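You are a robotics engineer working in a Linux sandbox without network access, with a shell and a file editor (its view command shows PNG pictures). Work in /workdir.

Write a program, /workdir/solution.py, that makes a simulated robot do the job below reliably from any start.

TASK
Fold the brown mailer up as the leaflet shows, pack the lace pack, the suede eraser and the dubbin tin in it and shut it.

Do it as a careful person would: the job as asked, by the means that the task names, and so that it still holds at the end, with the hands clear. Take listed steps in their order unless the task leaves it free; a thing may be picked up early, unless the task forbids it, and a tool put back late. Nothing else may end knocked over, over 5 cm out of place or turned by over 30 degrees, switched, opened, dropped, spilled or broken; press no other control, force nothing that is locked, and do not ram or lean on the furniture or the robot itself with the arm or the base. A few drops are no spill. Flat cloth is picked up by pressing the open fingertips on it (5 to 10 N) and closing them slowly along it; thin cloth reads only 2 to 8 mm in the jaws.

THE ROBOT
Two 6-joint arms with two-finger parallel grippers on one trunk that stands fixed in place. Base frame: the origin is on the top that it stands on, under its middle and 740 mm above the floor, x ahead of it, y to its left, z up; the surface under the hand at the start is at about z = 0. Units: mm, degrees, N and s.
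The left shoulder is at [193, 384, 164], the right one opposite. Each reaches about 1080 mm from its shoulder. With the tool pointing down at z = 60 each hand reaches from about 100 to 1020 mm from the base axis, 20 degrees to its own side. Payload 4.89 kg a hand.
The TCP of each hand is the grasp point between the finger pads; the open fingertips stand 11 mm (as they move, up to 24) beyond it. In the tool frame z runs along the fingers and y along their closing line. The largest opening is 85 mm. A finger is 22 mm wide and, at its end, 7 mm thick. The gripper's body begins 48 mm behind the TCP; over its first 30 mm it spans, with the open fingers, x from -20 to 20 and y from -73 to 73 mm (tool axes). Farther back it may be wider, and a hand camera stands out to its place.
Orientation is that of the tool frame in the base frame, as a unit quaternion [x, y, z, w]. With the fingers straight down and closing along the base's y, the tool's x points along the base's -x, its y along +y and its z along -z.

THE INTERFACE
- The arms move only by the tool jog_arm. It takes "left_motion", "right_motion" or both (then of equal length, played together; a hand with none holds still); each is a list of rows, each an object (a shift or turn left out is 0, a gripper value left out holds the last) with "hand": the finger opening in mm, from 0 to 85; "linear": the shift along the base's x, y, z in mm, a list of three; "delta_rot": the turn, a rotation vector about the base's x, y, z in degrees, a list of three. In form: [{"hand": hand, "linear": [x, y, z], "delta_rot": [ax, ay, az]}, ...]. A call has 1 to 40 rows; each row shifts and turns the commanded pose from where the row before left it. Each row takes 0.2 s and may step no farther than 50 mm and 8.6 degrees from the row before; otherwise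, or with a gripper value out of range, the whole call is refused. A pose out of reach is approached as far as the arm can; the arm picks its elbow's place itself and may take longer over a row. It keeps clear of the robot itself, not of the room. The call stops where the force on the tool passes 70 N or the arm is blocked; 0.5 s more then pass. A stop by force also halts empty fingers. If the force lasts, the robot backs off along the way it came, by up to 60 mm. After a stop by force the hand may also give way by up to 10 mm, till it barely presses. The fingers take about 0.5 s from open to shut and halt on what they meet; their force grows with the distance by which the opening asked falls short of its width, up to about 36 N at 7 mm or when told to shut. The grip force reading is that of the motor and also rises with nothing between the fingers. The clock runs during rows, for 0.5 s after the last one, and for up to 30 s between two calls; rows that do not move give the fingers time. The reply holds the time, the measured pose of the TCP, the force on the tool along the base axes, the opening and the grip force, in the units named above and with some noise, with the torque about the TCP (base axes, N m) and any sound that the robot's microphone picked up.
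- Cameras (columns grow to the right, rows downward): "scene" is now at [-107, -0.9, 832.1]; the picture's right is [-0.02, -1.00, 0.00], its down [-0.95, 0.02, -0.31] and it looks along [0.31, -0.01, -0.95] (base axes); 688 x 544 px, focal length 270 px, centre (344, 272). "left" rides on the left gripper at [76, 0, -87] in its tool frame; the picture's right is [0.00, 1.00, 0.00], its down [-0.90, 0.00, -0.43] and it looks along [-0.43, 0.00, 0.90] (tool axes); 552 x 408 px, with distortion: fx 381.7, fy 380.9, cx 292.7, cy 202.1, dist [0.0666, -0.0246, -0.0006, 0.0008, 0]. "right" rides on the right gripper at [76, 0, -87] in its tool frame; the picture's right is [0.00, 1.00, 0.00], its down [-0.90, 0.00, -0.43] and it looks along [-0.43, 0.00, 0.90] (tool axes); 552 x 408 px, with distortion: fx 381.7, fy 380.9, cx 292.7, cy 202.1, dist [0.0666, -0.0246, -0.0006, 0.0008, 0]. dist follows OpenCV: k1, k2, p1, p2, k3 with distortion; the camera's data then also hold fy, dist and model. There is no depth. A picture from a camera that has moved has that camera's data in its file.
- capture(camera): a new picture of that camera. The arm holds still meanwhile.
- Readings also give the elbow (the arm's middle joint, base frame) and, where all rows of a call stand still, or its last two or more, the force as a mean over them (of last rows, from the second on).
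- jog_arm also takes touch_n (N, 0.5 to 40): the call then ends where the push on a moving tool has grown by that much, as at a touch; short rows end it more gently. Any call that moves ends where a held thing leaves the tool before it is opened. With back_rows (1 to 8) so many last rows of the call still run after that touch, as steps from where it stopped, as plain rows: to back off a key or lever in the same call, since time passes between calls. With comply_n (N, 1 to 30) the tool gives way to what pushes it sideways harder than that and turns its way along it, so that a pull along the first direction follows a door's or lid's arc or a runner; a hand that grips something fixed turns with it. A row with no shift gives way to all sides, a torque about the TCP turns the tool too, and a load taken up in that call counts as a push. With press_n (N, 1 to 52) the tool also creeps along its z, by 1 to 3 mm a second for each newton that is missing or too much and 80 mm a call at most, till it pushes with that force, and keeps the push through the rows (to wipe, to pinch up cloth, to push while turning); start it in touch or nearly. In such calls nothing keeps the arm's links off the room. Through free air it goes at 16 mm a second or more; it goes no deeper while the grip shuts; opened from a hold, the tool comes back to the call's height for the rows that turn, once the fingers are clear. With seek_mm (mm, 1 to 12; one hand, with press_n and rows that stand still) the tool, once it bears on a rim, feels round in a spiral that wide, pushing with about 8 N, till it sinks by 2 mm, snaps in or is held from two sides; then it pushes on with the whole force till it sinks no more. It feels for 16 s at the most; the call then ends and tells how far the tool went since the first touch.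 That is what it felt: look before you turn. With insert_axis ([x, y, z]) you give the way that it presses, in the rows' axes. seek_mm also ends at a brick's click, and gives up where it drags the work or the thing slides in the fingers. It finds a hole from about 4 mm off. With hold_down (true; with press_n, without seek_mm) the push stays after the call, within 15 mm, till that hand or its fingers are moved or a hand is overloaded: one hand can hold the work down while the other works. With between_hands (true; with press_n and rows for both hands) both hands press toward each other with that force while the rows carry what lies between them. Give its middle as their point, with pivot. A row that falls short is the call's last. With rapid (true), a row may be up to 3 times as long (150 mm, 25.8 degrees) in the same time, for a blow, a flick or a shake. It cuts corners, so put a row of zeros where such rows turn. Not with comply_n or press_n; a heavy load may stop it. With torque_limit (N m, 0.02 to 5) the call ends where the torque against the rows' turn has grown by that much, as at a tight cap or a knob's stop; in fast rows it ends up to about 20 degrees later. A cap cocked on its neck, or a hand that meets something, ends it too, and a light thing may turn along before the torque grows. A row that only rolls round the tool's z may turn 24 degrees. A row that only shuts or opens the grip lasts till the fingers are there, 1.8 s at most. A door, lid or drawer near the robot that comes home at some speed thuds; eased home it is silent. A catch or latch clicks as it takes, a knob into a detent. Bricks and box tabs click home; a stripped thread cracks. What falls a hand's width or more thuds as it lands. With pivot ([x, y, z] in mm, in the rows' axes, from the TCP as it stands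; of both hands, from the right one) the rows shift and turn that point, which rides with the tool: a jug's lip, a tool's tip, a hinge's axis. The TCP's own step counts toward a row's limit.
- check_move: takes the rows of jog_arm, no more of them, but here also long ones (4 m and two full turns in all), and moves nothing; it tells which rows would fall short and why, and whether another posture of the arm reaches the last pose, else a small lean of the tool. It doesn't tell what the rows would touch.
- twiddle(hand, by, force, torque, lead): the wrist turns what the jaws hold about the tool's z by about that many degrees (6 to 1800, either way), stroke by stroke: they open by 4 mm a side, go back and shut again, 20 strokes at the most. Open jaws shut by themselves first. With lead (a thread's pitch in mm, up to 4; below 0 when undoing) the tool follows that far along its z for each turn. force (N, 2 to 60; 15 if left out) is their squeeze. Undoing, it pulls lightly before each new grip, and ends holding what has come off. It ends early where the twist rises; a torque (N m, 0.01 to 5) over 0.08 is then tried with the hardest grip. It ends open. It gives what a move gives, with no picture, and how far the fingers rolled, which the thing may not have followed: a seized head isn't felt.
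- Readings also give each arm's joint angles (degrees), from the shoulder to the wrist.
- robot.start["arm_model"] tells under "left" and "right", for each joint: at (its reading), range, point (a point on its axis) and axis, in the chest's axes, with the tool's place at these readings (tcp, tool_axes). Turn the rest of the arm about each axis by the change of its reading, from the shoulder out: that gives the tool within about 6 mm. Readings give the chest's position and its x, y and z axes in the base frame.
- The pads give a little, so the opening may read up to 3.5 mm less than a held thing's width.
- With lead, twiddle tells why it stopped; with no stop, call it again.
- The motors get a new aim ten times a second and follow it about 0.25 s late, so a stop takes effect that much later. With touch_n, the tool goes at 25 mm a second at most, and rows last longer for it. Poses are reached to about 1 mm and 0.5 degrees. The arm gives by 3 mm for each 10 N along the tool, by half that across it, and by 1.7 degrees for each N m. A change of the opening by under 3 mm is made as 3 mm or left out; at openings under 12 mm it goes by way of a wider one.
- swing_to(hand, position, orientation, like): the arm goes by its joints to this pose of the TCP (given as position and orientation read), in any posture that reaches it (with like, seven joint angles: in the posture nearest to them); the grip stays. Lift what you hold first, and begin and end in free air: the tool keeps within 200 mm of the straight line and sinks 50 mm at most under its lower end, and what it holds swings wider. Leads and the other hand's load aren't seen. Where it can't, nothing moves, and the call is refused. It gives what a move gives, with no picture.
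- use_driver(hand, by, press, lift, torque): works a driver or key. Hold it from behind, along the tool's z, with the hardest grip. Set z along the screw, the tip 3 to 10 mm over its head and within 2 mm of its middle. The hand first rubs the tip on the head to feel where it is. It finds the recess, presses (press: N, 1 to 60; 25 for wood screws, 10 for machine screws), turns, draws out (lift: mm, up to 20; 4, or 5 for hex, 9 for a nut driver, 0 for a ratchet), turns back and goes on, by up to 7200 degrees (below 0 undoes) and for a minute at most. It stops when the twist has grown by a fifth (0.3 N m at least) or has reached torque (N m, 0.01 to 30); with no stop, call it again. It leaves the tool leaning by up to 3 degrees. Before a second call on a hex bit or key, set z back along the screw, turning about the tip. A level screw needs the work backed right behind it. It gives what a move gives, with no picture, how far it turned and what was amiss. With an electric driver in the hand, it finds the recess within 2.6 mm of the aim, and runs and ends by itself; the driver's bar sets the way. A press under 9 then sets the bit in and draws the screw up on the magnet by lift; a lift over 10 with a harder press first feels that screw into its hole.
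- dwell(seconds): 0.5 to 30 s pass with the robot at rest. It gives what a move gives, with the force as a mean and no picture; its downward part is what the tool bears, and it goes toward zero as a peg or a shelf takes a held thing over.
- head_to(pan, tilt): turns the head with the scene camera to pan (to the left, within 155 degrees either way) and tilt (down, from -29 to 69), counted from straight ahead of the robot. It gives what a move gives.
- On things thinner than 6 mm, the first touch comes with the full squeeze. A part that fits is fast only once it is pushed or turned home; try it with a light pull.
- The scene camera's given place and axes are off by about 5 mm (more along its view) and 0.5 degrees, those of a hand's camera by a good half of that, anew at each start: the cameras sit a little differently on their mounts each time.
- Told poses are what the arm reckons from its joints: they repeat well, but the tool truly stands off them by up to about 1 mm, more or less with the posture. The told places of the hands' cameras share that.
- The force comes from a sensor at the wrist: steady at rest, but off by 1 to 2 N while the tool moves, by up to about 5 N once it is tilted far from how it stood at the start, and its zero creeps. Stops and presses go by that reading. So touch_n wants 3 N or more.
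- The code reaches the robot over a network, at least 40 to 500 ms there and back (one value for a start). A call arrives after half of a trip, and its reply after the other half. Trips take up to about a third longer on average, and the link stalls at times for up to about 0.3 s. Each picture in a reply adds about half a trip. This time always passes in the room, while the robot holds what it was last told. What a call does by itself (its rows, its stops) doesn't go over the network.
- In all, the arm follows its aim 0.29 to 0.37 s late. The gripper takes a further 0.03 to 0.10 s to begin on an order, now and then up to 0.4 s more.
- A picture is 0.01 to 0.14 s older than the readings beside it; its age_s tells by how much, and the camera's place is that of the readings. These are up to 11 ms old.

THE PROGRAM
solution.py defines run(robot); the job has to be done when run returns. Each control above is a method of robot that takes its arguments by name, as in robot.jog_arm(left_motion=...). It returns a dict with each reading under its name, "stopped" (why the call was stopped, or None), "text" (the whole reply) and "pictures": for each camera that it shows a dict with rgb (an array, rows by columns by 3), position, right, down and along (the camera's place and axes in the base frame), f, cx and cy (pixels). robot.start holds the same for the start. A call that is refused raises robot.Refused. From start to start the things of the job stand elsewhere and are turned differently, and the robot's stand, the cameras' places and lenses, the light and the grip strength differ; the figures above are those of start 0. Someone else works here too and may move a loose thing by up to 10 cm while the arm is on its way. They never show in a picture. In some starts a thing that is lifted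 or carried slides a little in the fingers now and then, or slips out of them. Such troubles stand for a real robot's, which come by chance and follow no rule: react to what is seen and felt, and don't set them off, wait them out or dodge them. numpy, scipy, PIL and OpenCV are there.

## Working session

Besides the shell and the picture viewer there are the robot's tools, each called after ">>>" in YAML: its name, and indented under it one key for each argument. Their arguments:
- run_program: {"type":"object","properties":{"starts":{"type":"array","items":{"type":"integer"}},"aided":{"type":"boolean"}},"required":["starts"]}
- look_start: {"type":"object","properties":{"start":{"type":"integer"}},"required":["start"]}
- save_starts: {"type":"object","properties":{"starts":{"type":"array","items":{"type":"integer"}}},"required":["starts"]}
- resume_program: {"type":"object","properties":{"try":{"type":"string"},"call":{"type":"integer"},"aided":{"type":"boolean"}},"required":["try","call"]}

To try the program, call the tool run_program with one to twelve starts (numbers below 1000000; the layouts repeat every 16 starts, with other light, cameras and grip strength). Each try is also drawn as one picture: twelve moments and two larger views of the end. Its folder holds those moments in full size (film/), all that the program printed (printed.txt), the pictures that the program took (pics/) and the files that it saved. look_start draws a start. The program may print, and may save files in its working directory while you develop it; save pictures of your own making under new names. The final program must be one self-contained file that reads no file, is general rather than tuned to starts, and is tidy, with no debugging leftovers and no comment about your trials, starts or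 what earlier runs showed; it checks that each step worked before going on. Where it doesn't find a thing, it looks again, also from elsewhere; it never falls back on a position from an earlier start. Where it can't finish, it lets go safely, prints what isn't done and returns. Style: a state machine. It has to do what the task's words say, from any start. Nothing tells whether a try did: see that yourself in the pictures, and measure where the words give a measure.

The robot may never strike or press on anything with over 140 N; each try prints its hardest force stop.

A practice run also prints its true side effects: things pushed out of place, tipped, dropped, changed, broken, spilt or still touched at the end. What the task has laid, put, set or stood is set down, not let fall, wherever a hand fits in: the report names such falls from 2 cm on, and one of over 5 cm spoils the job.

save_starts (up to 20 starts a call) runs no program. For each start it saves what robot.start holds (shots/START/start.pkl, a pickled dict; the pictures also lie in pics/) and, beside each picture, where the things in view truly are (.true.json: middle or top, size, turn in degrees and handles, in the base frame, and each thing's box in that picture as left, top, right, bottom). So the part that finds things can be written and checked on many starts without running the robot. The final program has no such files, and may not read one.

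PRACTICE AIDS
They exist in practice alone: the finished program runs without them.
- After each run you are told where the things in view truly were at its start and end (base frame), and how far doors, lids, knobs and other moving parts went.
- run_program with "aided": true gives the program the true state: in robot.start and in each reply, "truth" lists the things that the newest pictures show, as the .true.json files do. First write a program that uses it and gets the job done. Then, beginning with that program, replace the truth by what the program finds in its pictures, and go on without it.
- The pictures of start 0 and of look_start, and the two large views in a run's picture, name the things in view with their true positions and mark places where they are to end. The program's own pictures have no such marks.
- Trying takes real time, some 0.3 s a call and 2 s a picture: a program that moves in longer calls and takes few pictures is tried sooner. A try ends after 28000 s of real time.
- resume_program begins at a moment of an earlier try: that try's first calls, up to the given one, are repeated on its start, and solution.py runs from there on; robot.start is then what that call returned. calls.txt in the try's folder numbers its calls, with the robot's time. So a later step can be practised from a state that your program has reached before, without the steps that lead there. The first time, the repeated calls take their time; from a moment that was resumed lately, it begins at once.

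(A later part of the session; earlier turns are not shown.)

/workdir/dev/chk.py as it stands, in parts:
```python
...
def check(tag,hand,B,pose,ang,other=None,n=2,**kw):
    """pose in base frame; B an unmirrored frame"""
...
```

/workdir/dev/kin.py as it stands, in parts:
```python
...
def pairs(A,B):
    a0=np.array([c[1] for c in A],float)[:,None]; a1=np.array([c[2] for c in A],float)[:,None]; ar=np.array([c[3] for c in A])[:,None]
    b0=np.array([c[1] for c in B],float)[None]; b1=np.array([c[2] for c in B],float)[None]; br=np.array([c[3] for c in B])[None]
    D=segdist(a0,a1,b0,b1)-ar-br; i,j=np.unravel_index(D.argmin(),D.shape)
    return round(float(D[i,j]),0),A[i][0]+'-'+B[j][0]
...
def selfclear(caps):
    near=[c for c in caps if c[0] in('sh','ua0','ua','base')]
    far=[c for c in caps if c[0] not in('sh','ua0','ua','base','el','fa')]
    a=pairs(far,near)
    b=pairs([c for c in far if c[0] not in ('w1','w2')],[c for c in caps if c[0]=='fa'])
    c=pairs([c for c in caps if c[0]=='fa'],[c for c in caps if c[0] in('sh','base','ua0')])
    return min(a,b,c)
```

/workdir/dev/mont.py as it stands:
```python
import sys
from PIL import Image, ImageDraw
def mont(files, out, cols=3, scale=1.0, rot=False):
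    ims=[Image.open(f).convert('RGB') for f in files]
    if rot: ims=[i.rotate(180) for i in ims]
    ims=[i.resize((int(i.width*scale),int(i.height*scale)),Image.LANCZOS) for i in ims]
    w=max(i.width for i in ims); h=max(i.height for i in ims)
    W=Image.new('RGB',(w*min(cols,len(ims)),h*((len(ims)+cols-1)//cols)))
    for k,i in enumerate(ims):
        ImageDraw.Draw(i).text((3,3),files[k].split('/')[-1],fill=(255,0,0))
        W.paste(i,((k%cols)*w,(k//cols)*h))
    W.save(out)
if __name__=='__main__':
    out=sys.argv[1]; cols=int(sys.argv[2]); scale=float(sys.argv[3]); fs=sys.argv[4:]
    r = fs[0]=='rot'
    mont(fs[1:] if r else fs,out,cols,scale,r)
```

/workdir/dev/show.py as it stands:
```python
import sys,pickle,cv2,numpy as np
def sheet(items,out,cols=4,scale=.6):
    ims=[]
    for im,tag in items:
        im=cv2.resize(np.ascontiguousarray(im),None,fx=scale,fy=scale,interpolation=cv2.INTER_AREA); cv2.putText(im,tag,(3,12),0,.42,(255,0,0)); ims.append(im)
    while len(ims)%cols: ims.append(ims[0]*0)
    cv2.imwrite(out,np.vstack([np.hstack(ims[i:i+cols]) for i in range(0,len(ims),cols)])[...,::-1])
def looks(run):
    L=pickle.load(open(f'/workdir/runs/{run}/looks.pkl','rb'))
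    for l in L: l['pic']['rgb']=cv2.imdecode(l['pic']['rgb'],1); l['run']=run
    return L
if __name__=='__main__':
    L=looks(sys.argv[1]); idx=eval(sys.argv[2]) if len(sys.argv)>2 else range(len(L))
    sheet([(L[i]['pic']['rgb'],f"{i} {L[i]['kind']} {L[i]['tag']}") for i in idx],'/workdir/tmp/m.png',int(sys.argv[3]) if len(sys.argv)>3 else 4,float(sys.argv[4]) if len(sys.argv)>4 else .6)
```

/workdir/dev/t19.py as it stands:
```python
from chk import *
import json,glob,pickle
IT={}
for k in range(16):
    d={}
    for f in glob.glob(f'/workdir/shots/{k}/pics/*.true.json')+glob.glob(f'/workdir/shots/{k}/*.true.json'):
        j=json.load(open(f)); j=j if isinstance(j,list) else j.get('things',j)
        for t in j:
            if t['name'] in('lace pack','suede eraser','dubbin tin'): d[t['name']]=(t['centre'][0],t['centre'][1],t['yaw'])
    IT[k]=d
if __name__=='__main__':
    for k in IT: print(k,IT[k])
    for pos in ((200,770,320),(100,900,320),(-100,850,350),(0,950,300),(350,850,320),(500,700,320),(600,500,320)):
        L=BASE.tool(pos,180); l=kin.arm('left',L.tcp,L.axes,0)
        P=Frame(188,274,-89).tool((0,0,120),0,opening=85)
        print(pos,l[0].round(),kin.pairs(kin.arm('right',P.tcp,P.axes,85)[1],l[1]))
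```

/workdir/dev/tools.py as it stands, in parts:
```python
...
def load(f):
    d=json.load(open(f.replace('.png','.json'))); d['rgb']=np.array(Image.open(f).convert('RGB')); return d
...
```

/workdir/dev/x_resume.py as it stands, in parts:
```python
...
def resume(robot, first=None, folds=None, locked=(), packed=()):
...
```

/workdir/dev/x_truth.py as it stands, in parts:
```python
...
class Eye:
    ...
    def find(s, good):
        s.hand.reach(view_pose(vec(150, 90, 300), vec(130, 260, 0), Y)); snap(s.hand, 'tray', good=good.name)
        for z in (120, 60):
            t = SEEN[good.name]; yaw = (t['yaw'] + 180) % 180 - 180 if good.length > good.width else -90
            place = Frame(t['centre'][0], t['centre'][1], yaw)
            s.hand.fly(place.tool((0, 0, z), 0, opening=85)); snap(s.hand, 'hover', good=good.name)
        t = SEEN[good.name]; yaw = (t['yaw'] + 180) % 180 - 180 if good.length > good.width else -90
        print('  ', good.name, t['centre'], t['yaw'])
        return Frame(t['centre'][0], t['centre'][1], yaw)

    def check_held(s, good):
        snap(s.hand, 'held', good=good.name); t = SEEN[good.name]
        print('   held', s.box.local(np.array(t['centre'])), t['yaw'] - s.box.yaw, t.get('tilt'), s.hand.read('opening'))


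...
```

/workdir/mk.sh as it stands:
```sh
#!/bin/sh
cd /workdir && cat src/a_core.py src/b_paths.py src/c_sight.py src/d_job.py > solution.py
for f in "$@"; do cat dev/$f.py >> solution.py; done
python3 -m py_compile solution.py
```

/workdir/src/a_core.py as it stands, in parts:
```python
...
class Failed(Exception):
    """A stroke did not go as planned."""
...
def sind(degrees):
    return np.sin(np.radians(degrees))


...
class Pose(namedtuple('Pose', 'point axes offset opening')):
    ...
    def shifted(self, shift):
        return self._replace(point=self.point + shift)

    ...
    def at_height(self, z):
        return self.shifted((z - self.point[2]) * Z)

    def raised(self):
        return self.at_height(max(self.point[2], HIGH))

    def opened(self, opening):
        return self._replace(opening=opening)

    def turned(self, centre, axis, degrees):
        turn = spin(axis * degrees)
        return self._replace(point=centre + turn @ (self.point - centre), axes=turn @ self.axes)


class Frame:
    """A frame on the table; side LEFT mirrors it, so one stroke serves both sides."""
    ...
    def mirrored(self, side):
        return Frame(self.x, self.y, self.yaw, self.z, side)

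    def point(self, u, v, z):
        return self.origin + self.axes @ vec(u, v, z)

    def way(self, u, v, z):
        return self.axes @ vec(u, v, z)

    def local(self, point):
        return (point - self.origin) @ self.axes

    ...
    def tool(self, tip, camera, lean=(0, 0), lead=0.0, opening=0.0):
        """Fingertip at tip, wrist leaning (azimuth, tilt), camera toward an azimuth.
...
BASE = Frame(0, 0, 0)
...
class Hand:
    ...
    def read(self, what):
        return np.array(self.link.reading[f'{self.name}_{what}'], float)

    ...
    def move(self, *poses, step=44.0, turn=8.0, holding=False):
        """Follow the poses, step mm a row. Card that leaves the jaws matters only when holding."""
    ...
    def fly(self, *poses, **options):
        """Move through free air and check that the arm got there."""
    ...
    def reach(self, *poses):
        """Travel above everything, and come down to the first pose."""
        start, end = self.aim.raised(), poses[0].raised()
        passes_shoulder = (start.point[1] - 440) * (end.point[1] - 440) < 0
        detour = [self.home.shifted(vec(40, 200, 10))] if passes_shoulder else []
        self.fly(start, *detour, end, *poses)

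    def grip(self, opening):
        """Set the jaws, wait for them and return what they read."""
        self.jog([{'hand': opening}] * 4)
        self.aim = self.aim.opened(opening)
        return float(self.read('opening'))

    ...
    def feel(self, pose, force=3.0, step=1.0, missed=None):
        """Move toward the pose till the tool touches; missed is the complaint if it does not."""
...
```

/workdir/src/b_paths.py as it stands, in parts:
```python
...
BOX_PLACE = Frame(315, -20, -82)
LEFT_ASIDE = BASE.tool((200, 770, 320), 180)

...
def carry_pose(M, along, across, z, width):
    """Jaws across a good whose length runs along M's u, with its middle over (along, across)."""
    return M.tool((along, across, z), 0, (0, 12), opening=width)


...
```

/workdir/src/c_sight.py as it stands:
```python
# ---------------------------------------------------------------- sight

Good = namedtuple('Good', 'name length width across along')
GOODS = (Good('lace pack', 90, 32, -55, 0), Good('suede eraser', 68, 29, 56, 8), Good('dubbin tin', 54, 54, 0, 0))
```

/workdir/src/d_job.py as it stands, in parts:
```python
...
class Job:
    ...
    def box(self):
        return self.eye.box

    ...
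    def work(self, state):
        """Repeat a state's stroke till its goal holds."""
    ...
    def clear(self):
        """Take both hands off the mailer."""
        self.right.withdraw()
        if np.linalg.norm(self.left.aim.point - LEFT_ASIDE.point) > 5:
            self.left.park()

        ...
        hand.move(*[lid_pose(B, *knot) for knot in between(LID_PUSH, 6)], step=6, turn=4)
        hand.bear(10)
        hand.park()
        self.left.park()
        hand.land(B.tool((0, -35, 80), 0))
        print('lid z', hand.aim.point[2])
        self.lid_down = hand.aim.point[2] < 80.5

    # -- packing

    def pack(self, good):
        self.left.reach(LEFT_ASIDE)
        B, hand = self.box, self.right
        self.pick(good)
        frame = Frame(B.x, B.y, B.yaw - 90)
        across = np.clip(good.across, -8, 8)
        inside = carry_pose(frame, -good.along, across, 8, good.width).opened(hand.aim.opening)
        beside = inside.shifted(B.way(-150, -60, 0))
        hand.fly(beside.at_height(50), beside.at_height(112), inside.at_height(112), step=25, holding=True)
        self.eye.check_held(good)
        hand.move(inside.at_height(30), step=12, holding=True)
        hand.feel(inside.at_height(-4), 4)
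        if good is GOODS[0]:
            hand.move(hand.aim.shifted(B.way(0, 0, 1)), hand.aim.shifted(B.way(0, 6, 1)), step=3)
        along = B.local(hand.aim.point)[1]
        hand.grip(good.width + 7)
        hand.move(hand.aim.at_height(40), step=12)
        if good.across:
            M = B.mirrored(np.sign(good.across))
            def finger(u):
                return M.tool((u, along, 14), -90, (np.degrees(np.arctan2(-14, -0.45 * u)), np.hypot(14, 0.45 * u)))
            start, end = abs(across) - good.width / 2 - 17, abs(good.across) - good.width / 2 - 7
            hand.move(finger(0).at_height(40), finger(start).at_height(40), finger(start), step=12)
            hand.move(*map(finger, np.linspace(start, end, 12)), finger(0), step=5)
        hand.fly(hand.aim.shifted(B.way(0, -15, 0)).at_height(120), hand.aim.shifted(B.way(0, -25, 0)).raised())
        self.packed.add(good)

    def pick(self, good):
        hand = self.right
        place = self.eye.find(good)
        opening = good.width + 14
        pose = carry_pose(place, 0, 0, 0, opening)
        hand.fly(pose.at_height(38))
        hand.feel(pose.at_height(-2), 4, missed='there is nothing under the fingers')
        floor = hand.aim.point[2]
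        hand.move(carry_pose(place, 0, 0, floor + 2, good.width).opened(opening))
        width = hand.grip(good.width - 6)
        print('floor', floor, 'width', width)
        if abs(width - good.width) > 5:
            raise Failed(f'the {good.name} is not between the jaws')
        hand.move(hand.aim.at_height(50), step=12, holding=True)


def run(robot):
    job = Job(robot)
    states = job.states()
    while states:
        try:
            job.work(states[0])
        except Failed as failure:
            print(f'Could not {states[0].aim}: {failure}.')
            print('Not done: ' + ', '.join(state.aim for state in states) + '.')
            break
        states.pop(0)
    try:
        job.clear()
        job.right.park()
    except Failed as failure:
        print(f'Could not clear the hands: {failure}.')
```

View /workdir/runs/049_start0/film.png

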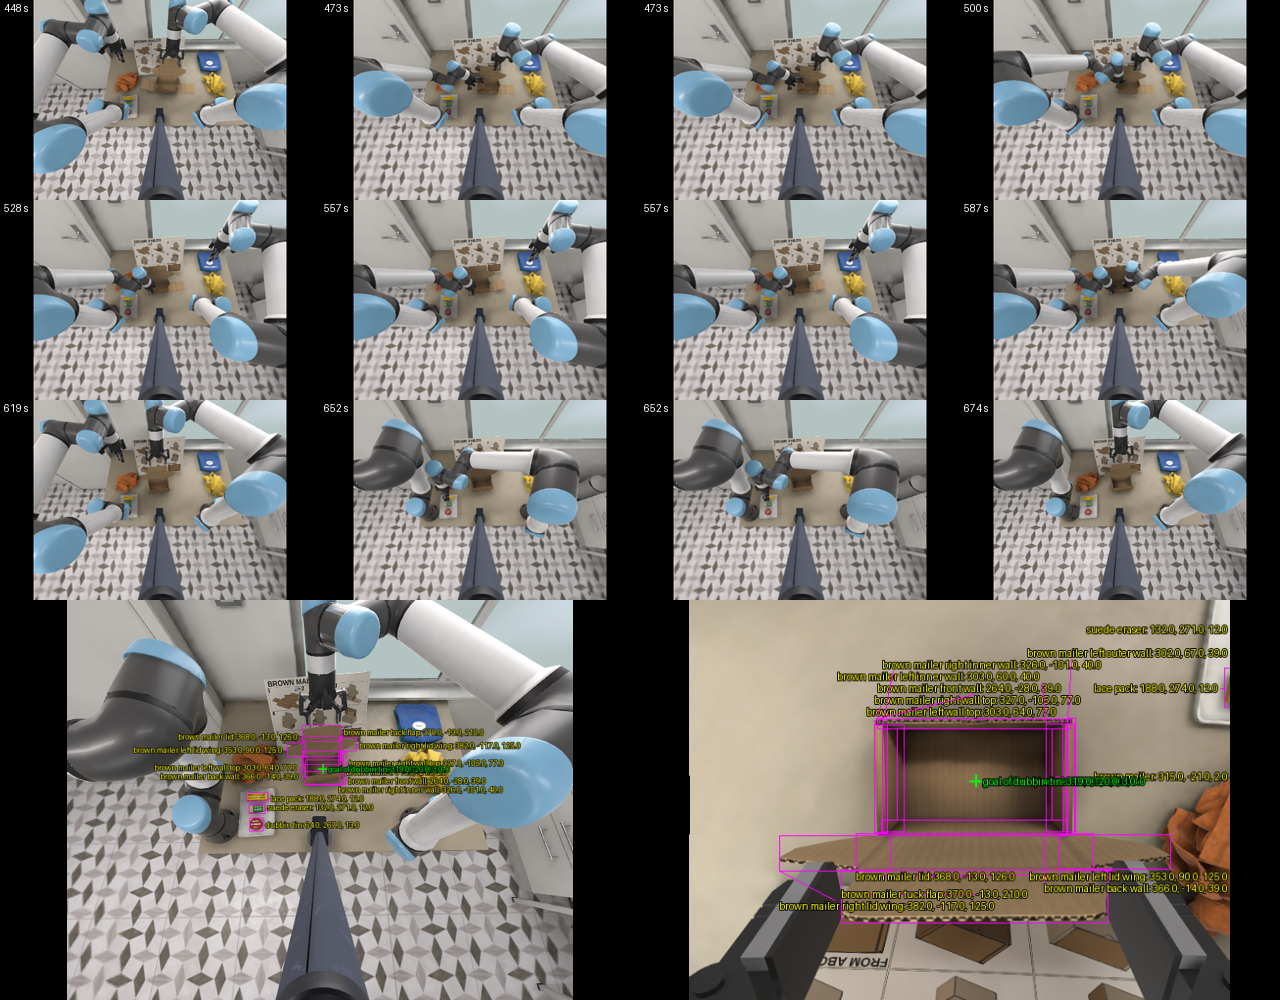

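```bash
cd /workdir; cat > dev/t20.py <<'EOF'
from t19 import *
import itertools
for k in range(16):
    s=pickle.load(open(f'/workdir/shots/{k}/start.pkl','rb')); print(k,np.array(s['left_position']),np.array(s['right_position']),np.array(s['left_elbow']))
R=[]
for x,y,z in itertools.product((0,100,200,300),(700,760,820),(320,450,600)):
    L=BASE.tool((x,y,z),180); l=kin.arm('left',L.tcp,L.axes,0)
    if l is None: continue
    c=[]
    for k in (0,7,8,13):
        for n,t in IT[k].items():
            for h in (6,100):
                P=carry_pose(Frame(t[0],t[1],t[2]),0,0,h,60)
                c.append(kin.pairs(kin.arm('right',P.tcp,P.axes,60)[1],l[1]))
    R.append((min(c),(x,y,z),l[0].round(),kin.selfclear(l[1])))
for r in sorted(R,key=lambda r:-r[0][0])[:14]: print(r)
EOF
cd dev; python3 t20.py; python3 mont.py ../tmp/m.png 4 0.45 $(for k in 0 1 2 3 4 5 6 7 8 9 10 11 12 13 14 15; do echo ../shots/$k/pics/000_scene.png; done)
```

```text
0 [290.8 756.  232.9] [383.2  63.6 291. ] [ 42.1 328.9 578.9]
1 [509.6 551.7 308.4] [474.3   3.4 269.9] [ 29.  392.  587.1]
2 [461.4 646.3 332.7] [474.1  23.3 319.9] [ 30.2 378.  585.9]
3 [387.3 524.4 337.9] [384.1  57.8 304.6] [-68.  301.2 551. ]
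4 [433.6 480.7 289.7] [561.6  -3.5 322.4] [-54. 346. 567.]
5 [409.3 447.5 322.3] [560.1 -34.5 267.5] [-86.  338.1 555. ]
6 [388.1 560.6 313.6] [465.3  94.5 261.1] [-49.1 300.8 557.2]
7 [306.9 779.4 257.2] [383.6  61.1 288.2] [ 47.2 353.1 584. ]
8 [445.2 595.8 241. ] [466.5  89.8 291.8] [  7.9 362.  582.1]
9 [401.9 551.  239.2] [466.9  85.  240. ] [-40.  319.1 564.9]
10 [474.  514.  238.8] [474.3  17.8 234. ] [ -1.1 375.  582.1]
11 [424.2 563.3 309.5] [466.7  84.  329.7] [-28. 333. 571.]
12 [486.  632.  286.6] [472.7  44.7 243.7] [ 42.  394.1 588.1]
13 [462.2 481.  263.8] [474.3   5.4 254.2] [-25.9 367.  577. ]
14 [524.  471.2 282.8] [559.6 -40.4 333.2] [ 25.8 398.  587. ]
15 [422.2 554.4 237.4] [469.9  67.2 243.8] [-24.8 338.  571.8]
((47.0, 'lamp-sh'), (0, 700, 320), array([-130.,  -33.,  113.,   80.,   90., -130.]), (85.0, 'w3-fa'))
((47.0, 'lamp-sh'), (0, 700, 450), array([-130.,  -28.,   91.,   63.,   90., -130.]), (85.0, 'w3-fa'))
((47.0, 'lamp-sh'), (0, 700, 600), array([-130.,  -15.,   57.,   42.,   90., -130.]), (84.0, 'w3-fa'))
((47.0, 'lamp-sh'), (0, 760, 320), array([-123.,  -24.,  109.,   85.,   90., -123.]), (85.0, 'w3-fa'))
((47.0, 'lamp-sh'), (0, 760, 450), array([-123.,  -20.,   87.,   67.,   90., -123.]), (85.0, 'w3-fa'))
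((47.0, 'lamp-sh'), (0, 760, 600), array([-123.,   -7.,   52.,   44.,   90., -123.]), (85.0, 'w3-fa'))
((47.0, 'lamp-sh'), (0, 820, 320), array([-118.,  -15.,  103.,   88.,   90., -118.]), (85.0, 'w3-fa'))
((47.0, 'lamp-sh'), (0, 820, 450), array([-118.,  -12.,   81.,   70.,   90., -118.]), (85.0, 'w3-fa'))
((47.0, 'lamp-sh'), (0, 820, 600), array([-118.,    1.,   44.,   45.,   90., -118.]), (85.0, 'w3-fa'))
((47.0, 'lamp-sh'), (100, 700, 450), array([-110.,  -28.,   91.,   63.,   90., -110.]), (85.0, 'w3-fa'))
((47.0, 'lamp-sh'), (100, 700, 600), array([-110.,  -15.,   57.,   42.,   90., -110.]), (84.0, 'w3-fa'))
((47.0, 'lamp-sh'), (100, 760, 320), array([-106.,  -24.,  109.,   85.,   90., -106.]), (85.0, 'w3-fa'))
((47.0, 'lamp-sh'), (100, 760, 450), array([-106.,  -20.,   87.,   67.,   90., -106.]), (85.0, 'w3-fa'))
((47.0, 'lamp-sh'), (100, 760, 600), array([-106.,   -8.,   52.,   44.,   90., -106.]), (85.0, 'w3-fa'))
```

View /workdir/tmp/m.png

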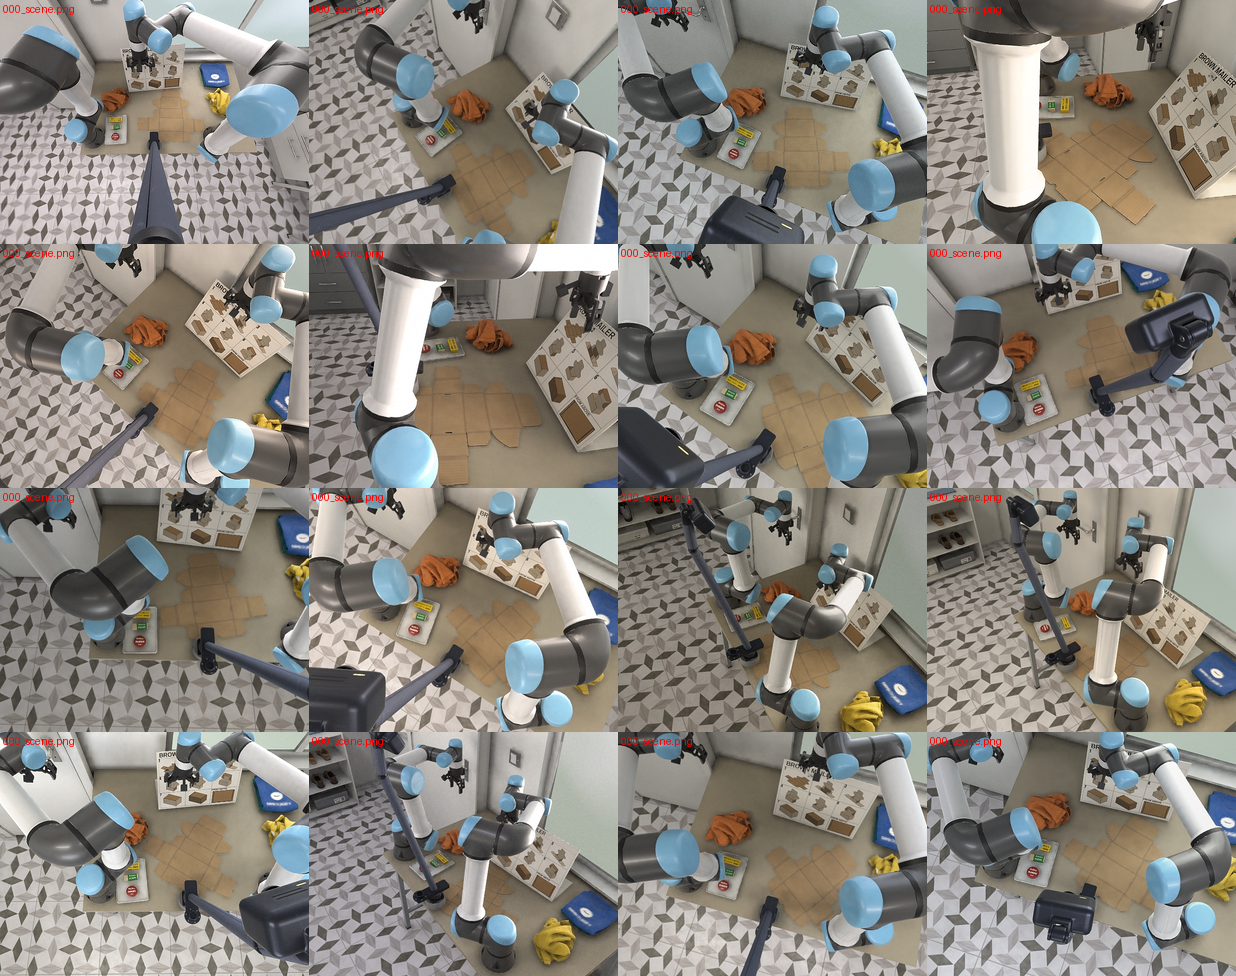

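```bash
cd /workdir; grep -n capture runs/049_start0/calls.txt | tail -8; python3 - <<'EOF'
import pickle
s=pickle.load(open('/workdir/shots/0/start.pkl','rb'))
print([j['range'] for j in s['arm_model']['left']['joints']] if 'joints' in s['arm_model']['left'] else s['arm_model']['left'])
EOF
sed -i 's/LEFT_ASIDE = BASE.tool((200, 770, 320), 180)/LEFT_ASIDE = BASE.tool((110, 760, 440), 180)/' src/b_paths.py
```

```text
224:224 550.9 s capture
230:230 564.3 s capture
255:255 619.3 s capture
266:266 641.2 s capture
269:269 648.8 s capture
277:277 658.6 s capture
280:280 663.6 s capture
288:288 673.4 s capture
{'at': [-74.7, -12.6, 0.0, 117.97, 105.31, 90.02, -74.75], 'range': [[-170.0, 170.0], [-95.0, 112.0], [0.0, 0.0], [2.0, 164.0], [-66.0, 273.0], [-170.0, 170.0], [-175.0, 175.0]], 'point': [[60.0, 420.0, 0.0], [193.1, 383.6, 0.0], [193.1, 383.6, 0.0], [42.3, 328.7, 414.8], [142.0, 693.3, 310.9], [264.5, 659.8, 310.9], [290.9, 756.2, 210.8]], 'axis': [[0.0, 0.0, -1.0], [-0.9645, 0.2639, 0.0], [0.0, 0.0, 0.0], [-0.9645, 0.2639, 0.0], [0.9645, -0.2639, 0.0], [0.2639, 0.9645, -0.001], [0.0007, 0.0009, 1.0]], 'slides': [False, False, False, False, False, False, False], 'tcp': [290.8, 756.0, 68.8], 'tool_axes': [[-1.0, 0.0009, 0.0007], [0.0009, 1.0, -0.0009], [-0.0007, -0.0009, -1.0]]}
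```

```bash
cd /workdir; python3 - <<'EOF'
p='src/d_job.py'; s=open(p).read()
old=s[s.index("    # -- packing"):s.index("def run(robot)")]
new='''    # -- packing

    def pack(self, good):
        self.left.reach(LEFT_ASIDE)
        self.pick(good)
        self.put(good)
        if good.across:
            self.push_aside(good)
        self.leave_box()
        self.packed.add(good)

    def pick(self, good):
        hand = self.right
        place = self.eye.find(good)
        astride = carry_pose(place, 0, 0, 0, good.width + 14)
        hand.fly(astride.at_height(38))
        hand.feel(astride.at_height(-2), 4, missed='there is nothing under the fingers')
        floor = hand.aim.point[2]
        hand.move(carry_pose(place, 0, 0, floor + 2, good.width).opened(astride.opening))
        width = hand.grip(good.width - 8)
        print('   floor', floor, 'width', width, hand.read('grasp_force'))
        if abs(width - good.width) > 5:
            raise Failed(f'the {good.name} is not between the jaws')
        hand.move(hand.aim.at_height(45), step=12, holding=True)

    def put(self, good):
        """Carry a good low to the box, over its rim and down to its floor."""
        B, hand = self.box, self.right
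        inside = carry_pose(Frame(B.x, B.y, B.yaw - 90), -good.along, np.clip(good.across, -8, 8), 0, good.width)
        inside = inside.opened(hand.aim.opening)
        beside = inside.shifted(B.way(-150, -50, 0))
        hand.move(beside.at_height(45), beside.at_height(98), inside.at_height(98), step=25, holding=True)
        self.eye.check_held(good)
        hand.fly(inside.at_height(92), holding=True)
        hand.feel(inside.at_height(0), 4, step=3)
        print('   down', B.local(hand.aim.point))
        if good.length > 80:
            hand.move(hand.aim.shifted(B.way(0, 0, 1)), hand.aim.shifted(B.way(0, 5, 1)), step=3)
        hand.grip(good.width + 7)
        hand.move(hand.aim.at_height(40), step=12)

    def push_aside(self, good):
        hand, M = self.right, self.box.mirrored(np.sign(good.across))
        along = M.local(hand.aim.point)[1]

        def finger(u):
            return M.tool((u, along, 12), -90, (np.degrees(np.arctan2(-14, -0.45 * u)), np.hypot(14, 0.45 * u)))

        start, end = 8 - good.width / 2 - 19, abs(good.across) - good.width / 2 - 7
        hand.move(finger(0).at_height(40), finger(start).at_height(40), finger(start), step=12)
        hand.move(*map(finger, np.linspace(start, end, 12)), finger(0), step=5)

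    def leave_box(self):
        hand, B = self.right, self.box
        hand.fly(hand.aim.shifted(B.way(0, -15, 0)).at_height(120), hand.aim.shifted(B.way(0, -25, 0)).raised())


'''
s=s.replace(old,new); open(p,'w').write(s)
p='src/c_sight.py'; s=open(p).read()
s=s.replace("Good('lace pack', 90, 32, -55, 0)","Good('lace pack', 90, 32, -56, 2)"); open(p,'w').write(s)
p='dev/x_truth.py'; s=open(p).read()
s=s.replace("s.hand.fly(place.tool((0, 0, z), 0, opening=85))","s.hand.fly(carry_pose(place, 0, 0, z, 85))")
open(p,'w').write(s)
EOF
cat > dev/y1.py <<'EOF'


def run(robot):
    job = resume(robot, folds={('front', 0): 90, ('back', 0): 90})
    states = job.states()
    for st in states[15:]:
        try: job.work(st._replace(tries=2))
        except Failed as f: print('FAILED', st.aim, f); break
EOF
./mk.sh x_truth x_resume y1
```

```text
(no output)
```

>>> resume_program:
  try: "049_start0"
  call: 266
  aided: true

```text
start 0: the program ran to its end; ended at 1036 s after 169 calls; force stops 0; side effects: none; picture: runs/050_start0/film.png
truly, at the start (base frame, mm): brown mailer middle [152.0, -126.0, 2.0], turned -92.0 degrees; lace pack middle [188.0, 274.0, 12.0], turned -89.0 degrees; brown mailer inside top [156.0, -126.0, 3.0], turned -92.0 degrees; suede eraser middle [132.0, 271.0, 12.0], turned -84.0 degrees; dubbin tin middle [64.0, 267.0, 13.0], turned -87.0 degrees; mailer leaflet middle [542.0, -4.0, 133.0], turned -85.0 degrees; brown mailer left lid wing middle [332.0, -29.0, 2.0], turned to 0.0 degrees (shut 90.0, open 0.0); brown mailer left back ear middle [244.0, -22.0, 2.0], turned to 0.0 degrees (shut 90.0, open 0.0); orange t-shirt middle [351.0, 300.0, 30.0], its own corners (two of the hem, then the upper outer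 ends) [[274.0, 321.0, 2.0], [340.0, 271.0, 4.0], [339.0, 214.0, 1.0], [296.0, 389.0, 1.0]], the middle of its top edge [450.0, 275.0, 9.0], 18% lying open; brown mailer tuck flap middle [412.0, -137.0, 2.0], turned to -0.0 degrees (shut 90.0, open 0.0); brown mailer lid middle [329.0, -133.0, 2.0], turned to -0.0 degrees (shut 90.0, open 0.0); brown mailer left inner wall middle [161.0, 81.0, 2.0], turned to 0.0 degrees (shut 90.0, open 0.0); brown mailer left wall top middle [159.0, 41.0, 2.0], turned to 0.0 degrees (shut 90.0, open 0.0); brown mailer left outer wall middle [158.0, 0.0, 2.0], turned to -0.0 degrees (shut 90.0, open 0.0); brown mailer back wall middle [241.0, -129.0, 2.0], turned to -0.0 degrees (shut 90.0, open 0.0); door middle [664.0, 950.0, 259.0], turned to 0.0 degrees (shut 0.0, open 100.0)
truly, at the end (base frame, mm): brown mailer middle [319.0, -50.0, 2.0], turned -85.0 degrees; lace pack middle [318.0, 12.0, 11.0], turned -177.0 degrees; brown mailer inside top [323.0, -50.0, 3.0], turned -85.0 degrees; suede eraser middle [329.0, -73.0, 11.0], turned -169.0 degrees; brown mailer lid middle [321.0, -50.0, 86.0], turned to 79.1 degrees (shut 90.0, open 0.0); brown mailer left wall top middle [312.0, 35.0, 76.0], turned to 92.9 degrees (shut 90.0, open 0.0); brown mailer right wall top middle [327.0, -135.0, 77.0], turned to 89.5 degrees (shut 90.0, open 0.0); brown mailer tuck flap middle [272.0, -54.0, 61.0], turned to 99.0 degrees (shut 90.0, open 0.0); brown mailer left lid wing middle [311.0, 27.0, 58.0], turned to 89.1 degrees (shut 90.0, open 0.0); brown mailer right lid wing middle [324.0, -127.0, 58.0], turned to 89.1 degrees (shut 90.0, open 0.0); brown mailer back wall middle [370.0, -45.0, 39.0], turned to 90.5 degrees (shut 90.0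, open 0.0); brown mailer front wall middle [268.0, -54.0, 39.0], turned to 89.4 degrees (shut 90.0, open 0.0); brown mailer right inner wall middle [327.0, -131.0, 40.0], turned to 90.0 degrees (shut 90.0, open 0.0); brown mailer left inner wall middle [312.0, 31.0, 40.0], turned to 86.6 degrees (shut 90.0, open 0.0); brown mailer left back ear middle [340.0, 37.0, 37.0], turned to 89.5 degrees (shut 90.0, open 0.0); brown mailer left outer wall middle [312.0, 38.0, 39.0], turned to 89.6 degrees (shut 90.0, open 0.0)
truly, parts that move: brown mailer left lid wing turns from 90 (shut) to 0 (open) degrees: 0 at the start, 0 to 89.4 on the way, 89.1 at the end; brown mailer left back ear turns from 90 (shut) to 0 (open) degrees: 0 at the start, 0 to 90 on the way, 89.5 at the end; brown mailer tuck flap turns from 90 (shut) to 0 (open) degrees: -0 at the start, -0.9 to 126.6 on the way, 99 at the end; brown mailer lid turns from 90 (shut) to 0 (open) degrees: -0 at the start, -16 to 81.8 on the way, 79.1 at the end; brown mailer left inner wall turns from 90 (shut) to 0 (open) degrees: 0 at the start, 0 to 109.8 on the way, 86.6 at the end; brown mailer left wall top turns from 90 (shut) to 0 (open) degrees: 0 at the start, 0 to 94.3 on the way, 92.9 at the end; brown mailer left outer wall turns from 90 (shut) to 0 (open) degrees: -0 at the start, -0 to 90.3 on the way, 89.6 at the end; brown mailer back wall turns from 90 (shut) to 0 (open) degrees: -0 at the start, -0 to 91 on the way, 90.5 at the end
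resumed M[315 -21] -82 LWT=87 LIW=92
   lace pack [188.0, 274.0, 12.0] -89.0
   floor 6.642555935062369 width 31.1 34.7
   held [ -7.8   2.1 101. ] -90.0 0 31.1
   down [-8.3  2.6  7.8]
[26] 699s pack the lace pack: M[317 -19] -82 LWT=87 LIW=92
   in box [('lace', array([-55. ,   3.7,  11. ]), 261.0)]
   suede eraser [132.0, 271.0, 12.0] -84.0
   floor 6.402617572438775 width 28.1 27.6
   held [  8.    6.9 102. ] -90.0 0 28.1
   down [7.8 7.8 7.5]
[50] 750s pack the suede eraser: M[323 -49] -81 LWT=87 LIW=92
   in box [('lace', array([-59.1,   4.3,  11. ]), -96.0), ('sued', array([23.4,  7.4, 11. ]), -84.0)]
   dubbin tin [64.0, 267.0, 13.0] -87.0
   floor 6.649434901117903 width 53.6 27.9
   held [  0.   0. 101.] -86.0 0 53.6
   down [-0.2  0.1 25.1]
[71] 791s pack the dubbin tin: M[323 -49] -81 LWT=87 LIW=92
   in box [('lace', array([-59.1,   4.3,  11. ]), -96.0), ('sued', array([23.4,  7.4, 11. ]), -84.0), ('dubb', array([-10. ,   0.6,  21. ]), -87.0)]
[85] 831s fold a wing: M[323 -48] -81 LWT=87 LIW=93 LLW=86
[100] 868s fold a wing: M[324 -48] -81 LWT=86 LIW=93 LLW=86 RLW=85
[119] 912s fold the tuck flap: M[324 -48] -81 L=-5 TF=49 LWT=86 LIW=93 LLW=86 RLW=85
lid z 92.70009516916518
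[142] 973s shut the lid: M[319 -50] -85 L=79 TF=100 LWT=93 LIW=86
lid z 93.50009518600766
[168] 1035s shut the lid: M[319 -50] -85 L=79 TF=99 LWT=93 LIW=87
FAILED shut the lid it does not stay so
```

```bash
cd /workdir; cat runs/050_start0/printed.txt
```

```text
resumed M[315 -21] -82 LWT=87 LIW=92
   lace pack [188.0, 274.0, 12.0] -89.0
   floor 6.642555935062369 width 31.1 34.7
   held [ -7.8   2.1 101. ] -90.0 0 31.1
   down [-8.3  2.6  7.8]
[26] 699s pack the lace pack: M[317 -19] -82 LWT=87 LIW=92
   in box [('lace', array([-55. ,   3.7,  11. ]), 261.0)]
   suede eraser [132.0, 271.0, 12.0] -84.0
   floor 6.402617572438775 width 28.1 27.6
   held [  8.    6.9 102. ] -90.0 0 28.1
   down [7.8 7.8 7.5]
[50] 750s pack the suede eraser: M[323 -49] -81 LWT=87 LIW=92
   in box [('lace', array([-59.1,   4.3,  11. ]), -96.0), ('sued', array([23.4,  7.4, 11. ]), -84.0)]
   dubbin tin [64.0, 267.0, 13.0] -87.0
   floor 6.649434901117903 width 53.6 27.9
   held [  0.   0. 101.] -86.0 0 53.6
   down [-0.2  0.1 25.1]
[71] 791s pack the dubbin tin: M[323 -49] -81 LWT=87 LIW=92
   in box [('lace', array([-59.1,   4.3,  11. ]), -96.0), ('sued', array([23.4,  7.4, 11. ]), -84.0), ('dubb', array([-10. ,   0.6,  21. ]), -87.0)]
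[85] 831s fold a wing: M[323 -48] -81 LWT=87 LIW=93 LLW=86
[100] 868s fold a wing: M[324 -48] -81 LWT=86 LIW=93 LLW=86 RLW=85
[119] 912s fold the tuck flap: M[324 -48] -81 L=-5 TF=49 LWT=86 LIW=93 LLW=86 RLW=85
lid z 92.70009516916518
[142] 973s shut the lid: M[319 -50] -85 L=79 TF=100 LWT=93 LIW=86
lid z 93.50009518600766
[168] 1035s shut the lid: M[319 -50] -85 L=79 TF=99 LWT=93 LIW=87
FAILED shut the lid it does not stay so
```

```bash
cd /workdir
cat > dev/t21.py <<'EOF'
from chk import *
B=Frame(315,-20,-82)
ang=dict(B=90,F=90,LBE=90,RBE=90,LFE=90,RFE=90,LO=90,RO=90,LT=90,RT=90,LI=90,RI=90)
def pose(u,v,z,roll,w,lean=12):
    p=B.tool((u,v,z),-90,(-90,lean),opening=w)
    return p.turned(p.point,B.way(0,1,0),-roll)
for w in (32,39):
  for roll in (15,20,25,30,35):
    print(w,roll,[(u,geo.clear(B.local(pose(u,2,9+w/2*sind(roll),roll,w).tcp),B.axes.T@pose(u,2,9,roll,w).axes,w,ang,skip=('floor',))[0]) for u in (44,48,52,56)])
for z,u,roll in((98,0,0),(70,0,0),(55,12,6),(45,25,13),(35,36,19),(25,44,23),(17,49,25)):
    for s in (1,-1): check(f'{z},{s*u}','right',B,pose(s*u,2,z,s*roll,39),ang,skip=('floor',))
EOF
cd dev; python3 t21.py
```

```text
32 15 [(44, (0.3, 'RI', 'link')), (48, (-1.3, 'RT', 'link')), (52, (-1.6, 'RFE', 'link')), (56, (-1.6, 'RI', 'link'))]
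32 20 [(44, (6.6, 'RI', 'link')), (48, (3.4, 'RI', 'link')), (52, (-0.3, 'RI', 'link')), (56, (-1.4, 'RI', 'link'))]
32 25 [(44, (12.2, 'RI', 'fin')), (48, (8.2, 'RI', 'fin')), (52, (4.2, 'RI', 'fin')), (56, (0.2, 'RI', 'fin'))]
32 30 [(44, (10.9, 'F', 'palm')), (48, (9.7, 'RI', 'fin')), (52, (5.7, 'RI', 'fin')), (56, (1.7, 'RI', 'fin'))]
32 35 [(44, (9.2, 'F', 'palm')), (48, (9.2, 'F', 'palm')), (52, (7.4, 'RI', 'fin')), (56, (3.4, 'RI', 'fin'))]
39 15 [(44, (-1.0, 'RT', 'link')), (48, (-1.4, 'RI', 'link')), (52, (-1.6, 'RO', 'link')), (56, (-1.6, 'RI', 'link'))]
39 20 [(44, (4.8, 'RI', 'link')), (48, (0.8, 'RI', 'link')), (52, (-1.5, 'RI', 'link')), (56, (-1.6, 'RFE', 'link'))]
39 25 [(44, (9.0, 'RI', 'fin')), (48, (5.0, 'RI', 'fin')), (52, (1.0, 'RI', 'fin')), (56, (-1.5, 'RT', 'link'))]
39 30 [(44, (10.7, 'RI', 'fin')), (48, (6.7, 'RI', 'fin')), (52, (2.7, 'RI', 'fin')), (56, (-1.3, 'RI', 'fin'))]
39 35 [(44, (9.0, 'LI', 'link')), (48, (8.5, 'RI', 'fin')), (52, (4.5, 'RI', 'fin')), (56, (0.5, 'RI', 'fin'))]
98,0 r el127 q6 97 q7 36 self(84.0, 'w3-fa') post149.0 leaf142 low258 [(14.9, 'flap', 'lamp'), (36.7, 'lid', 'link')] 
98,0 r el127 q6 97 q7 36 self(84.0, 'w3-fa') post149.0 leaf142 low258 [(14.9, 'flap', 'lamp'), (36.7, 'lid', 'link')] 
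70,0 r el129 q6 97 q7 36 self(84.0, 'w3-fa') post139.0 leaf126 low230 [(14.9, 'flap', 'lamp'), (16.6, 'lid', 'lamp')] 
70,0 r el129 q6 97 q7 36 self(84.0, 'w3-fa') post139.0 leaf126 low230 [(14.9, 'flap', 'lamp'), (16.6, 'lid', 'lamp')] 
55,12 r el128 q6 102 q7 37 self(82.0, 'w3-fa') post136.0 leaf117 low214 [(14.9, 'lid', 'lamp'), (16.2, 'flap', 'lamp')] 
55,-12 r el132 q6 92 q7 36 self(84.0, 'w3-fa') post135.0 leaf118 low214 [(14.9, 'lid', 'lamp'), (16.2, 'flap', 'lamp')] 
45,25 r el126 q6 108 q7 39 self(80.0, 'w3-fa') post135.0 leaf112 low200 [(14.9, 'lid', 'lamp'), (18.2, 'flap', 'lamp')] 
45,-25 r el135 q6 86 q7 35 self(84.0, 'w3-fa') post133.0 leaf112 low200 [(14.9, 'lid', 'lamp'), (18.2, 'flap', 'lamp')] 
35,36 r el124 q6 112 q7 41 self(78.0, 'w3-fa') post134.0 leaf108 low184 [(14.5, 'RI', 'link'), (14.9, 'lid', 'lamp')] 
35,-36 r el137 q6 81 q7 35 self(82.0, 'w3-fa') post132.0 leaf109 low184 [(14.5, 'LI', 'link'), (14.9, 'lid', 'lamp')] 
25,44 r el123 q6 115 q7 42 self(76.0, 'w3-fa') post134.0 leaf104 low169 [(8.4, 'RI', 'fin'), (10.5, 'RT', 'link')] 
25,-44 r el139 q6 77 q7 35 self(81.0, 'w3-fa') post131.0 leaf106 low169 [(8.4, 'LI', 'fin'), (10.5, 'LT', 'link')] 
17,49 r el123 q6 116 q7 42 self(75.0, 'w3-fa') post135.0 leaf101 low158 [(4.0, 'RI', 'fin'), (6.6, 'RT', 'link')] 
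17,-49 r el140 q6 75 q7 36 self(80.0, 'w3-fa') post131.0 leaf105 low158 [(4.0, 'LI', 'fin'), (6.6, 'LT', 'link')] 
```

```bash
cd /workdir; cat dev/e17.py; cat runs/044_start0/printed.txt | cut -c1-200 | head -40; grep -n "def wing" -A6 dev/m2_paths.py dev/e1[4-7].py | head -40
```

```text
def run(robot):
    r = Rig(robot); L, R = r.left, r.right
    R.aim = R.aim._replace(opening=0); L.aim = L.aim._replace(opening=0)
    B = r.look()
    pinch(r, B, RIGHT)
    B = slide(r, B, RIGHT, Frame(315, -20, -82)); r.look()
    wing(r, B, LEFT)
    release(R, 30); B = r.look(); R.aim = R.aim._replace(opening=0)
    pinch2(r, B, LEFT)
    wing(r, B, RIGHT); r.look()
    flap(r, B); M = B.mirrored(LEFT)
    L.grip(25)
    L.leave(L.aim.shifted(M.way(0, -3, 45)))
    L.fly(L.aim.shifted(M.way(0, -40, 10)), L.aim.shifted(M.way(90, -40, 30)))
    L.hold(side_hold_pose(M), 22); r.look(); r.log('held', L)
    front = lambda l, f, lean, g: jaws_across(B, on_lid(l, f, 36, 0), -1, lean, g)
    rear = lambda l, d, lean, g: jaws_across(B, on_lid(l, 0, -d, 0), 1, lean, g)
    R.reach(front(-8, 30, 24, 80))
    path = [(-8, 30, 24, 80), (0, 52, 24, 80), (8, 75, 24, 80), (10, 95, 22, 70), (10, 110, 20, 52), (10, 120, 20, 38.8)]
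    R.move(*[front(*q) for a, b in zip(path, path[1:]) for q in np.linspace(a, b, 6)], step=6, turn=4); r.log('folded', R)
    for a, b in ((10, 30), (30, 45), (45, 54), (54, 62)):
        R.move(*[tuck_pose(B, q) for q in np.linspace(a, b, 6)], step=6, turn=4); r.log(b, R)
    r.cap('right')
    path = [(62, 36, -32, 38.8), (66, 36, -5, 62), (78, 30, 0, 62), (86, 25, 0, 62), (90, 25, 0, 62)]
    for a, b in zip(path, path[1:]):
        R.move(*[rear(*q) for q in np.linspace(a, b, 6)], step=6, turn=4); r.log(b, R)
    for f in (6, 12):
        R.bear(f); r.log((f, B.local(R.aim.point)), R)
    R.leave(R.aim.shifted(10 * Z)); r.cap(); r.log('off', R, 2)
    R.park(); r.cap(); r.log('off', R, 2)
    L.park(); r.cap(); r.log('off', R, 5)
[4] ('pinched', array(3.)) F [-0.4  0.6  0.4] M[292.0, 10.0, 2.0] y-85.0 t0 | BW=89 FW=90 LFE=90 LIW=89 LWT=90 RFE=90 RIW=85 ROW=90 RWT=94
[5] slid F [-0.8  1.3  2. ] M[315.0, -20.0, 2.0] y-82.0 t0 | BW=89 FW=90 LFE=90 LIW=89 LWT=90 RFE=90 RIW=85 ROW=90 RWT=94
[9] 184 F [-0.5 -1.   0.8] M[316.0, -21.0, 2.0] y-83.0 t0 | BW=89 FW=90 LIW=90 LLW=172 LWT=90 L=-4 RFE=90 RIW=86 ROW=90 RWT=94 TF=1
[11] back F [ 1.4 -0.4  0.4] M[315.0, -20.0, 2.0] y-82.0 t0 | BW=89 FW=90 LIW=90 LLW=90 LOW=90 LWT=90 L=-2 RFE=90 RIW=86 ROW=90 RWT=94
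[20] ('pinched', array(3.)) F [ 0.2 -1.1  1.4] M[315.0, -20.0, 2.0] y-82.0 t0 | BW=89 FW=90 LFE=90 LIW=90 LLW=90 LOW=90 LWT=90 L=-1 RFE=90 RIW=86 RWT=94
[22] 184 F [ 0.1 -1.6  0.5] M[316.0, -19.0, 2.0] y-82.0 t0 | BW=89 FW=90 LFE=90 LIW=90 LLW=90 LOW=90 LWT=90 L=-4 RLW=172 RWT=94 TF=1
[24] back F [-0.9  0.9 -0.1] M[315.0, -20.0, 2.0] y-82.0 t0 | BW=89 FW=90 LFE=90 LIW=90 LLW=90 LOW=90 LWT=90 RIW=86 RLW=90 ROW=90 RWT=94
[30] ('pinched', array(3.)) F [-0.1  0.6  0. ] M[315.0, -20.0, 2.0] y-82.0 t0 | BW=89 FW=90 LFE=90 LIW=90 LLW=90 LOW=90 LWT=90 L=-1 RFE=90 RLW=90 TF=2
[31] top F [-2.2 -1.1  7. ] M[316.0, -20.0, 2.0] y-82.0 t0 | BW=87 FW=89 LFE=90 LIW=90 LLW=90 LOW=90 LWT=90 L=-34 RLW=90 RWT=94 TF=102
[33] open F [-0.3 -0.2  0.4] M[315.0, -20.0, 2.0] y-82.0 t0 | BW=91 FW=90 LFE=90 LIW=90 LLW=90 LOW=90 LWT=90 L=-6 RFE=90 RLW=90 TF=47
[45] held F [-1.4 -5.8 21.5] M[315.0, -20.0, 2.0] y-82.0 t0 | BW=91 FW=90 LFE=90 LIW=90 LLW=90 LOW=90 LWT=90 L=-6 RLW=90 RWT=93 TF=47
[47] folded F [1.3 1.1 2.8] M[316.0, -20.0, 2.0] y-82.0 t0 | BW=91 FW=90 LFE=90 LIW=90 LLW=90 LOW=90 LWT=90 L=7 RLW=90 RWT=93 TF=116
[48] 30 F [0.1 3.6 1.4] M[315.0, -21.0, 2.0] y-83.0 t0 | BW=91 FW=90 LFE=90 LIW=90 LLW=90 LOW=90 LWT=90 L=25 RLW=90 RWT=93 TF=118
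[49] 45 F [0.8 1.6 3. ] M[315.0, -21.0, 2.0] y-83.0 t0 | FW=90 LFE=90 LIW=90 LLW=90 LOW=90 LWT=90 L=40 RIW=86 RLW=90 RWT=93 TF=119
[50] 54 F [0.4 0.5 4.1] M[315.0, -21.0, 2.0] y-83.0 t0 | FW=90 LFE=90 LIW=90 LLW=90 LOW=90 LWT=90 L=49 RIW=86 RLW=90 RWT=93 TF=119
[51] 62 F [-2.2 -2.   4. ] M[315.0, -21.0, 2.0] y-83.0 t0 | FW=90 LFE=90 LIW=90 LLW=90 LOW=90 LWT=90 L=58 RFE=90 RLW=90 RWT=93 TF=118
[53] (66, 36, -5, 62) F [0.2 3.4 2.4] M[315.0, -21.0, 2.0] y-83.0 t0 | FW=89 LIW=90 LLW=90 LOW=90 LWT=90 L=63 RFE=90 RIW=86 RLW=90 RWT=93 TF=108
[54] (78, 30, 0, 62) F [0.9 3.3 2.6] M[315.0, -21.0, 2.0] y-83.0 t0 | FW=89 LIW=90 LLW=90 LOW=90 LWT=90 L=75 RFE=90 RIW=86 RLW=90 RWT=93 TF=102
[55] (86, 25, 0, 62) F [-0.   1.9  2.7] M[315.0, -21.0, 2.0] y-83.0 t0 | FW=89 LIW=90 LLW=90 LOW=90 LWT=90 L=84 RFE=90 RIW=86 RLW=90 RWT=93 TF=95
[56] (90, 25, 0, 62) F [-1.1  1.   2.3] M[315.0, -21.0, 2.0] y-83.0 t0 | FW=89 LIW=90 LLW=90 LOW=90 LWT=90 L=87 RFE=90 RIW=86 RLW=90 RWT=93 TF=92
[57] (6, array([ 20. , -53.7,  75.4])) F [-0.2  1.   2.3] M[315.0, -21.0, 2.0] y-83.0 t0 | FW=89 LIW=90 LLW=90 LOW=90 LWT=90 L=90 RFE=90 RIW=86 RLW=90 RWT=93 TF=89
[58] (12, array([ 20.3, -51.3,  73.6])) F [ 2.5  3.5 11.8] M[315.0, -21.0, 2.0] y-83.0 t0 | FW=89 LIW=90 LLW=90 LOW=90 LWT=90 L=92 RFE=90 RIW=86 RLW=90 RWT=93 TF=88
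[62] off F [-0.1  0.9 -0.4] M[315.0, -21.0, 2.0] y-83.0 t0 | FW=89 LIW=90 LLW=90 LOW=90 LWT=90 L=91 RFE=90 RIW=86 RLW=90 ROW=90 RWT=93 TF=88
[66] off F [-0.6  0.1  0. ] M[315.0, -21.0, 2.0] y-83.0 t0 | BW=91 FW=89 LIW=90 LLW=90 LOW=90 LWT=90 L=91 RIW=86 RLW=90 ROW=90 RWT=93 TF=88
[71] off F [-0.7  0.4 -0.1] M[315.0, -21.0, 2.0] y-83.0 t0 | LIW=90 LLW=90 LOW=90 LWT=90 L=91 RFE=90 RIW=86 RLW=90 ROW=90 RWT=93
dev/m2_paths.py:47:def wing_pose(M, angle):
dev/m2_paths.py-48-    spot = (77.5 + 40 * cosd(angle) + 1.6 * sind(angle), 51.5 - 40 * sind(angle) + 1.6 * cosd(angle), 125)
dev/m2_paths.py-49-    lean = np.interp(angle, [40, 100, 170], [10, -55, -62]), np.interp(angle, [100, 170], [20, 32])
dev/m2_paths.py-50-    return M.against(spot, (sind(angle), cosd(angle), 0), -90, lean)
dev/m2_paths.py-51-
dev/m2_paths.py-52-
dev/m2_paths.py-53-def on_lid(lid, flap, along, out):
--
dev/e14.py:1:def wing(r, B, side, top=160):
dev/e14.py-2-    hand, M = r.hand(side), B.mirrored(side)
dev/e14.py-3-    hand.reach(wing_pose(M, -25))
dev/e14.py-4-    hand.move(*[wing_pose(M, a) for a in np.linspace(-20, 90, 16)], step=8); r.log(90, hand)
dev/e14.py-5-    hand.move(*[wing_pose(M, a) for a in np.linspace(95, top, 12)], step=8); r.log(top, hand)
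dev/e14.py-6-    hand.move(*[wing_pose(M, a) for a in np.linspace(top, 70, 12)], step=8); r.log('back', hand, 1)
dev/e14.py-7-    hand.park()
```

```bash
cd /workdir; python3 dev/show.py 050_start0 "range(20)" 5 0.5
```

```text
(no output)
```

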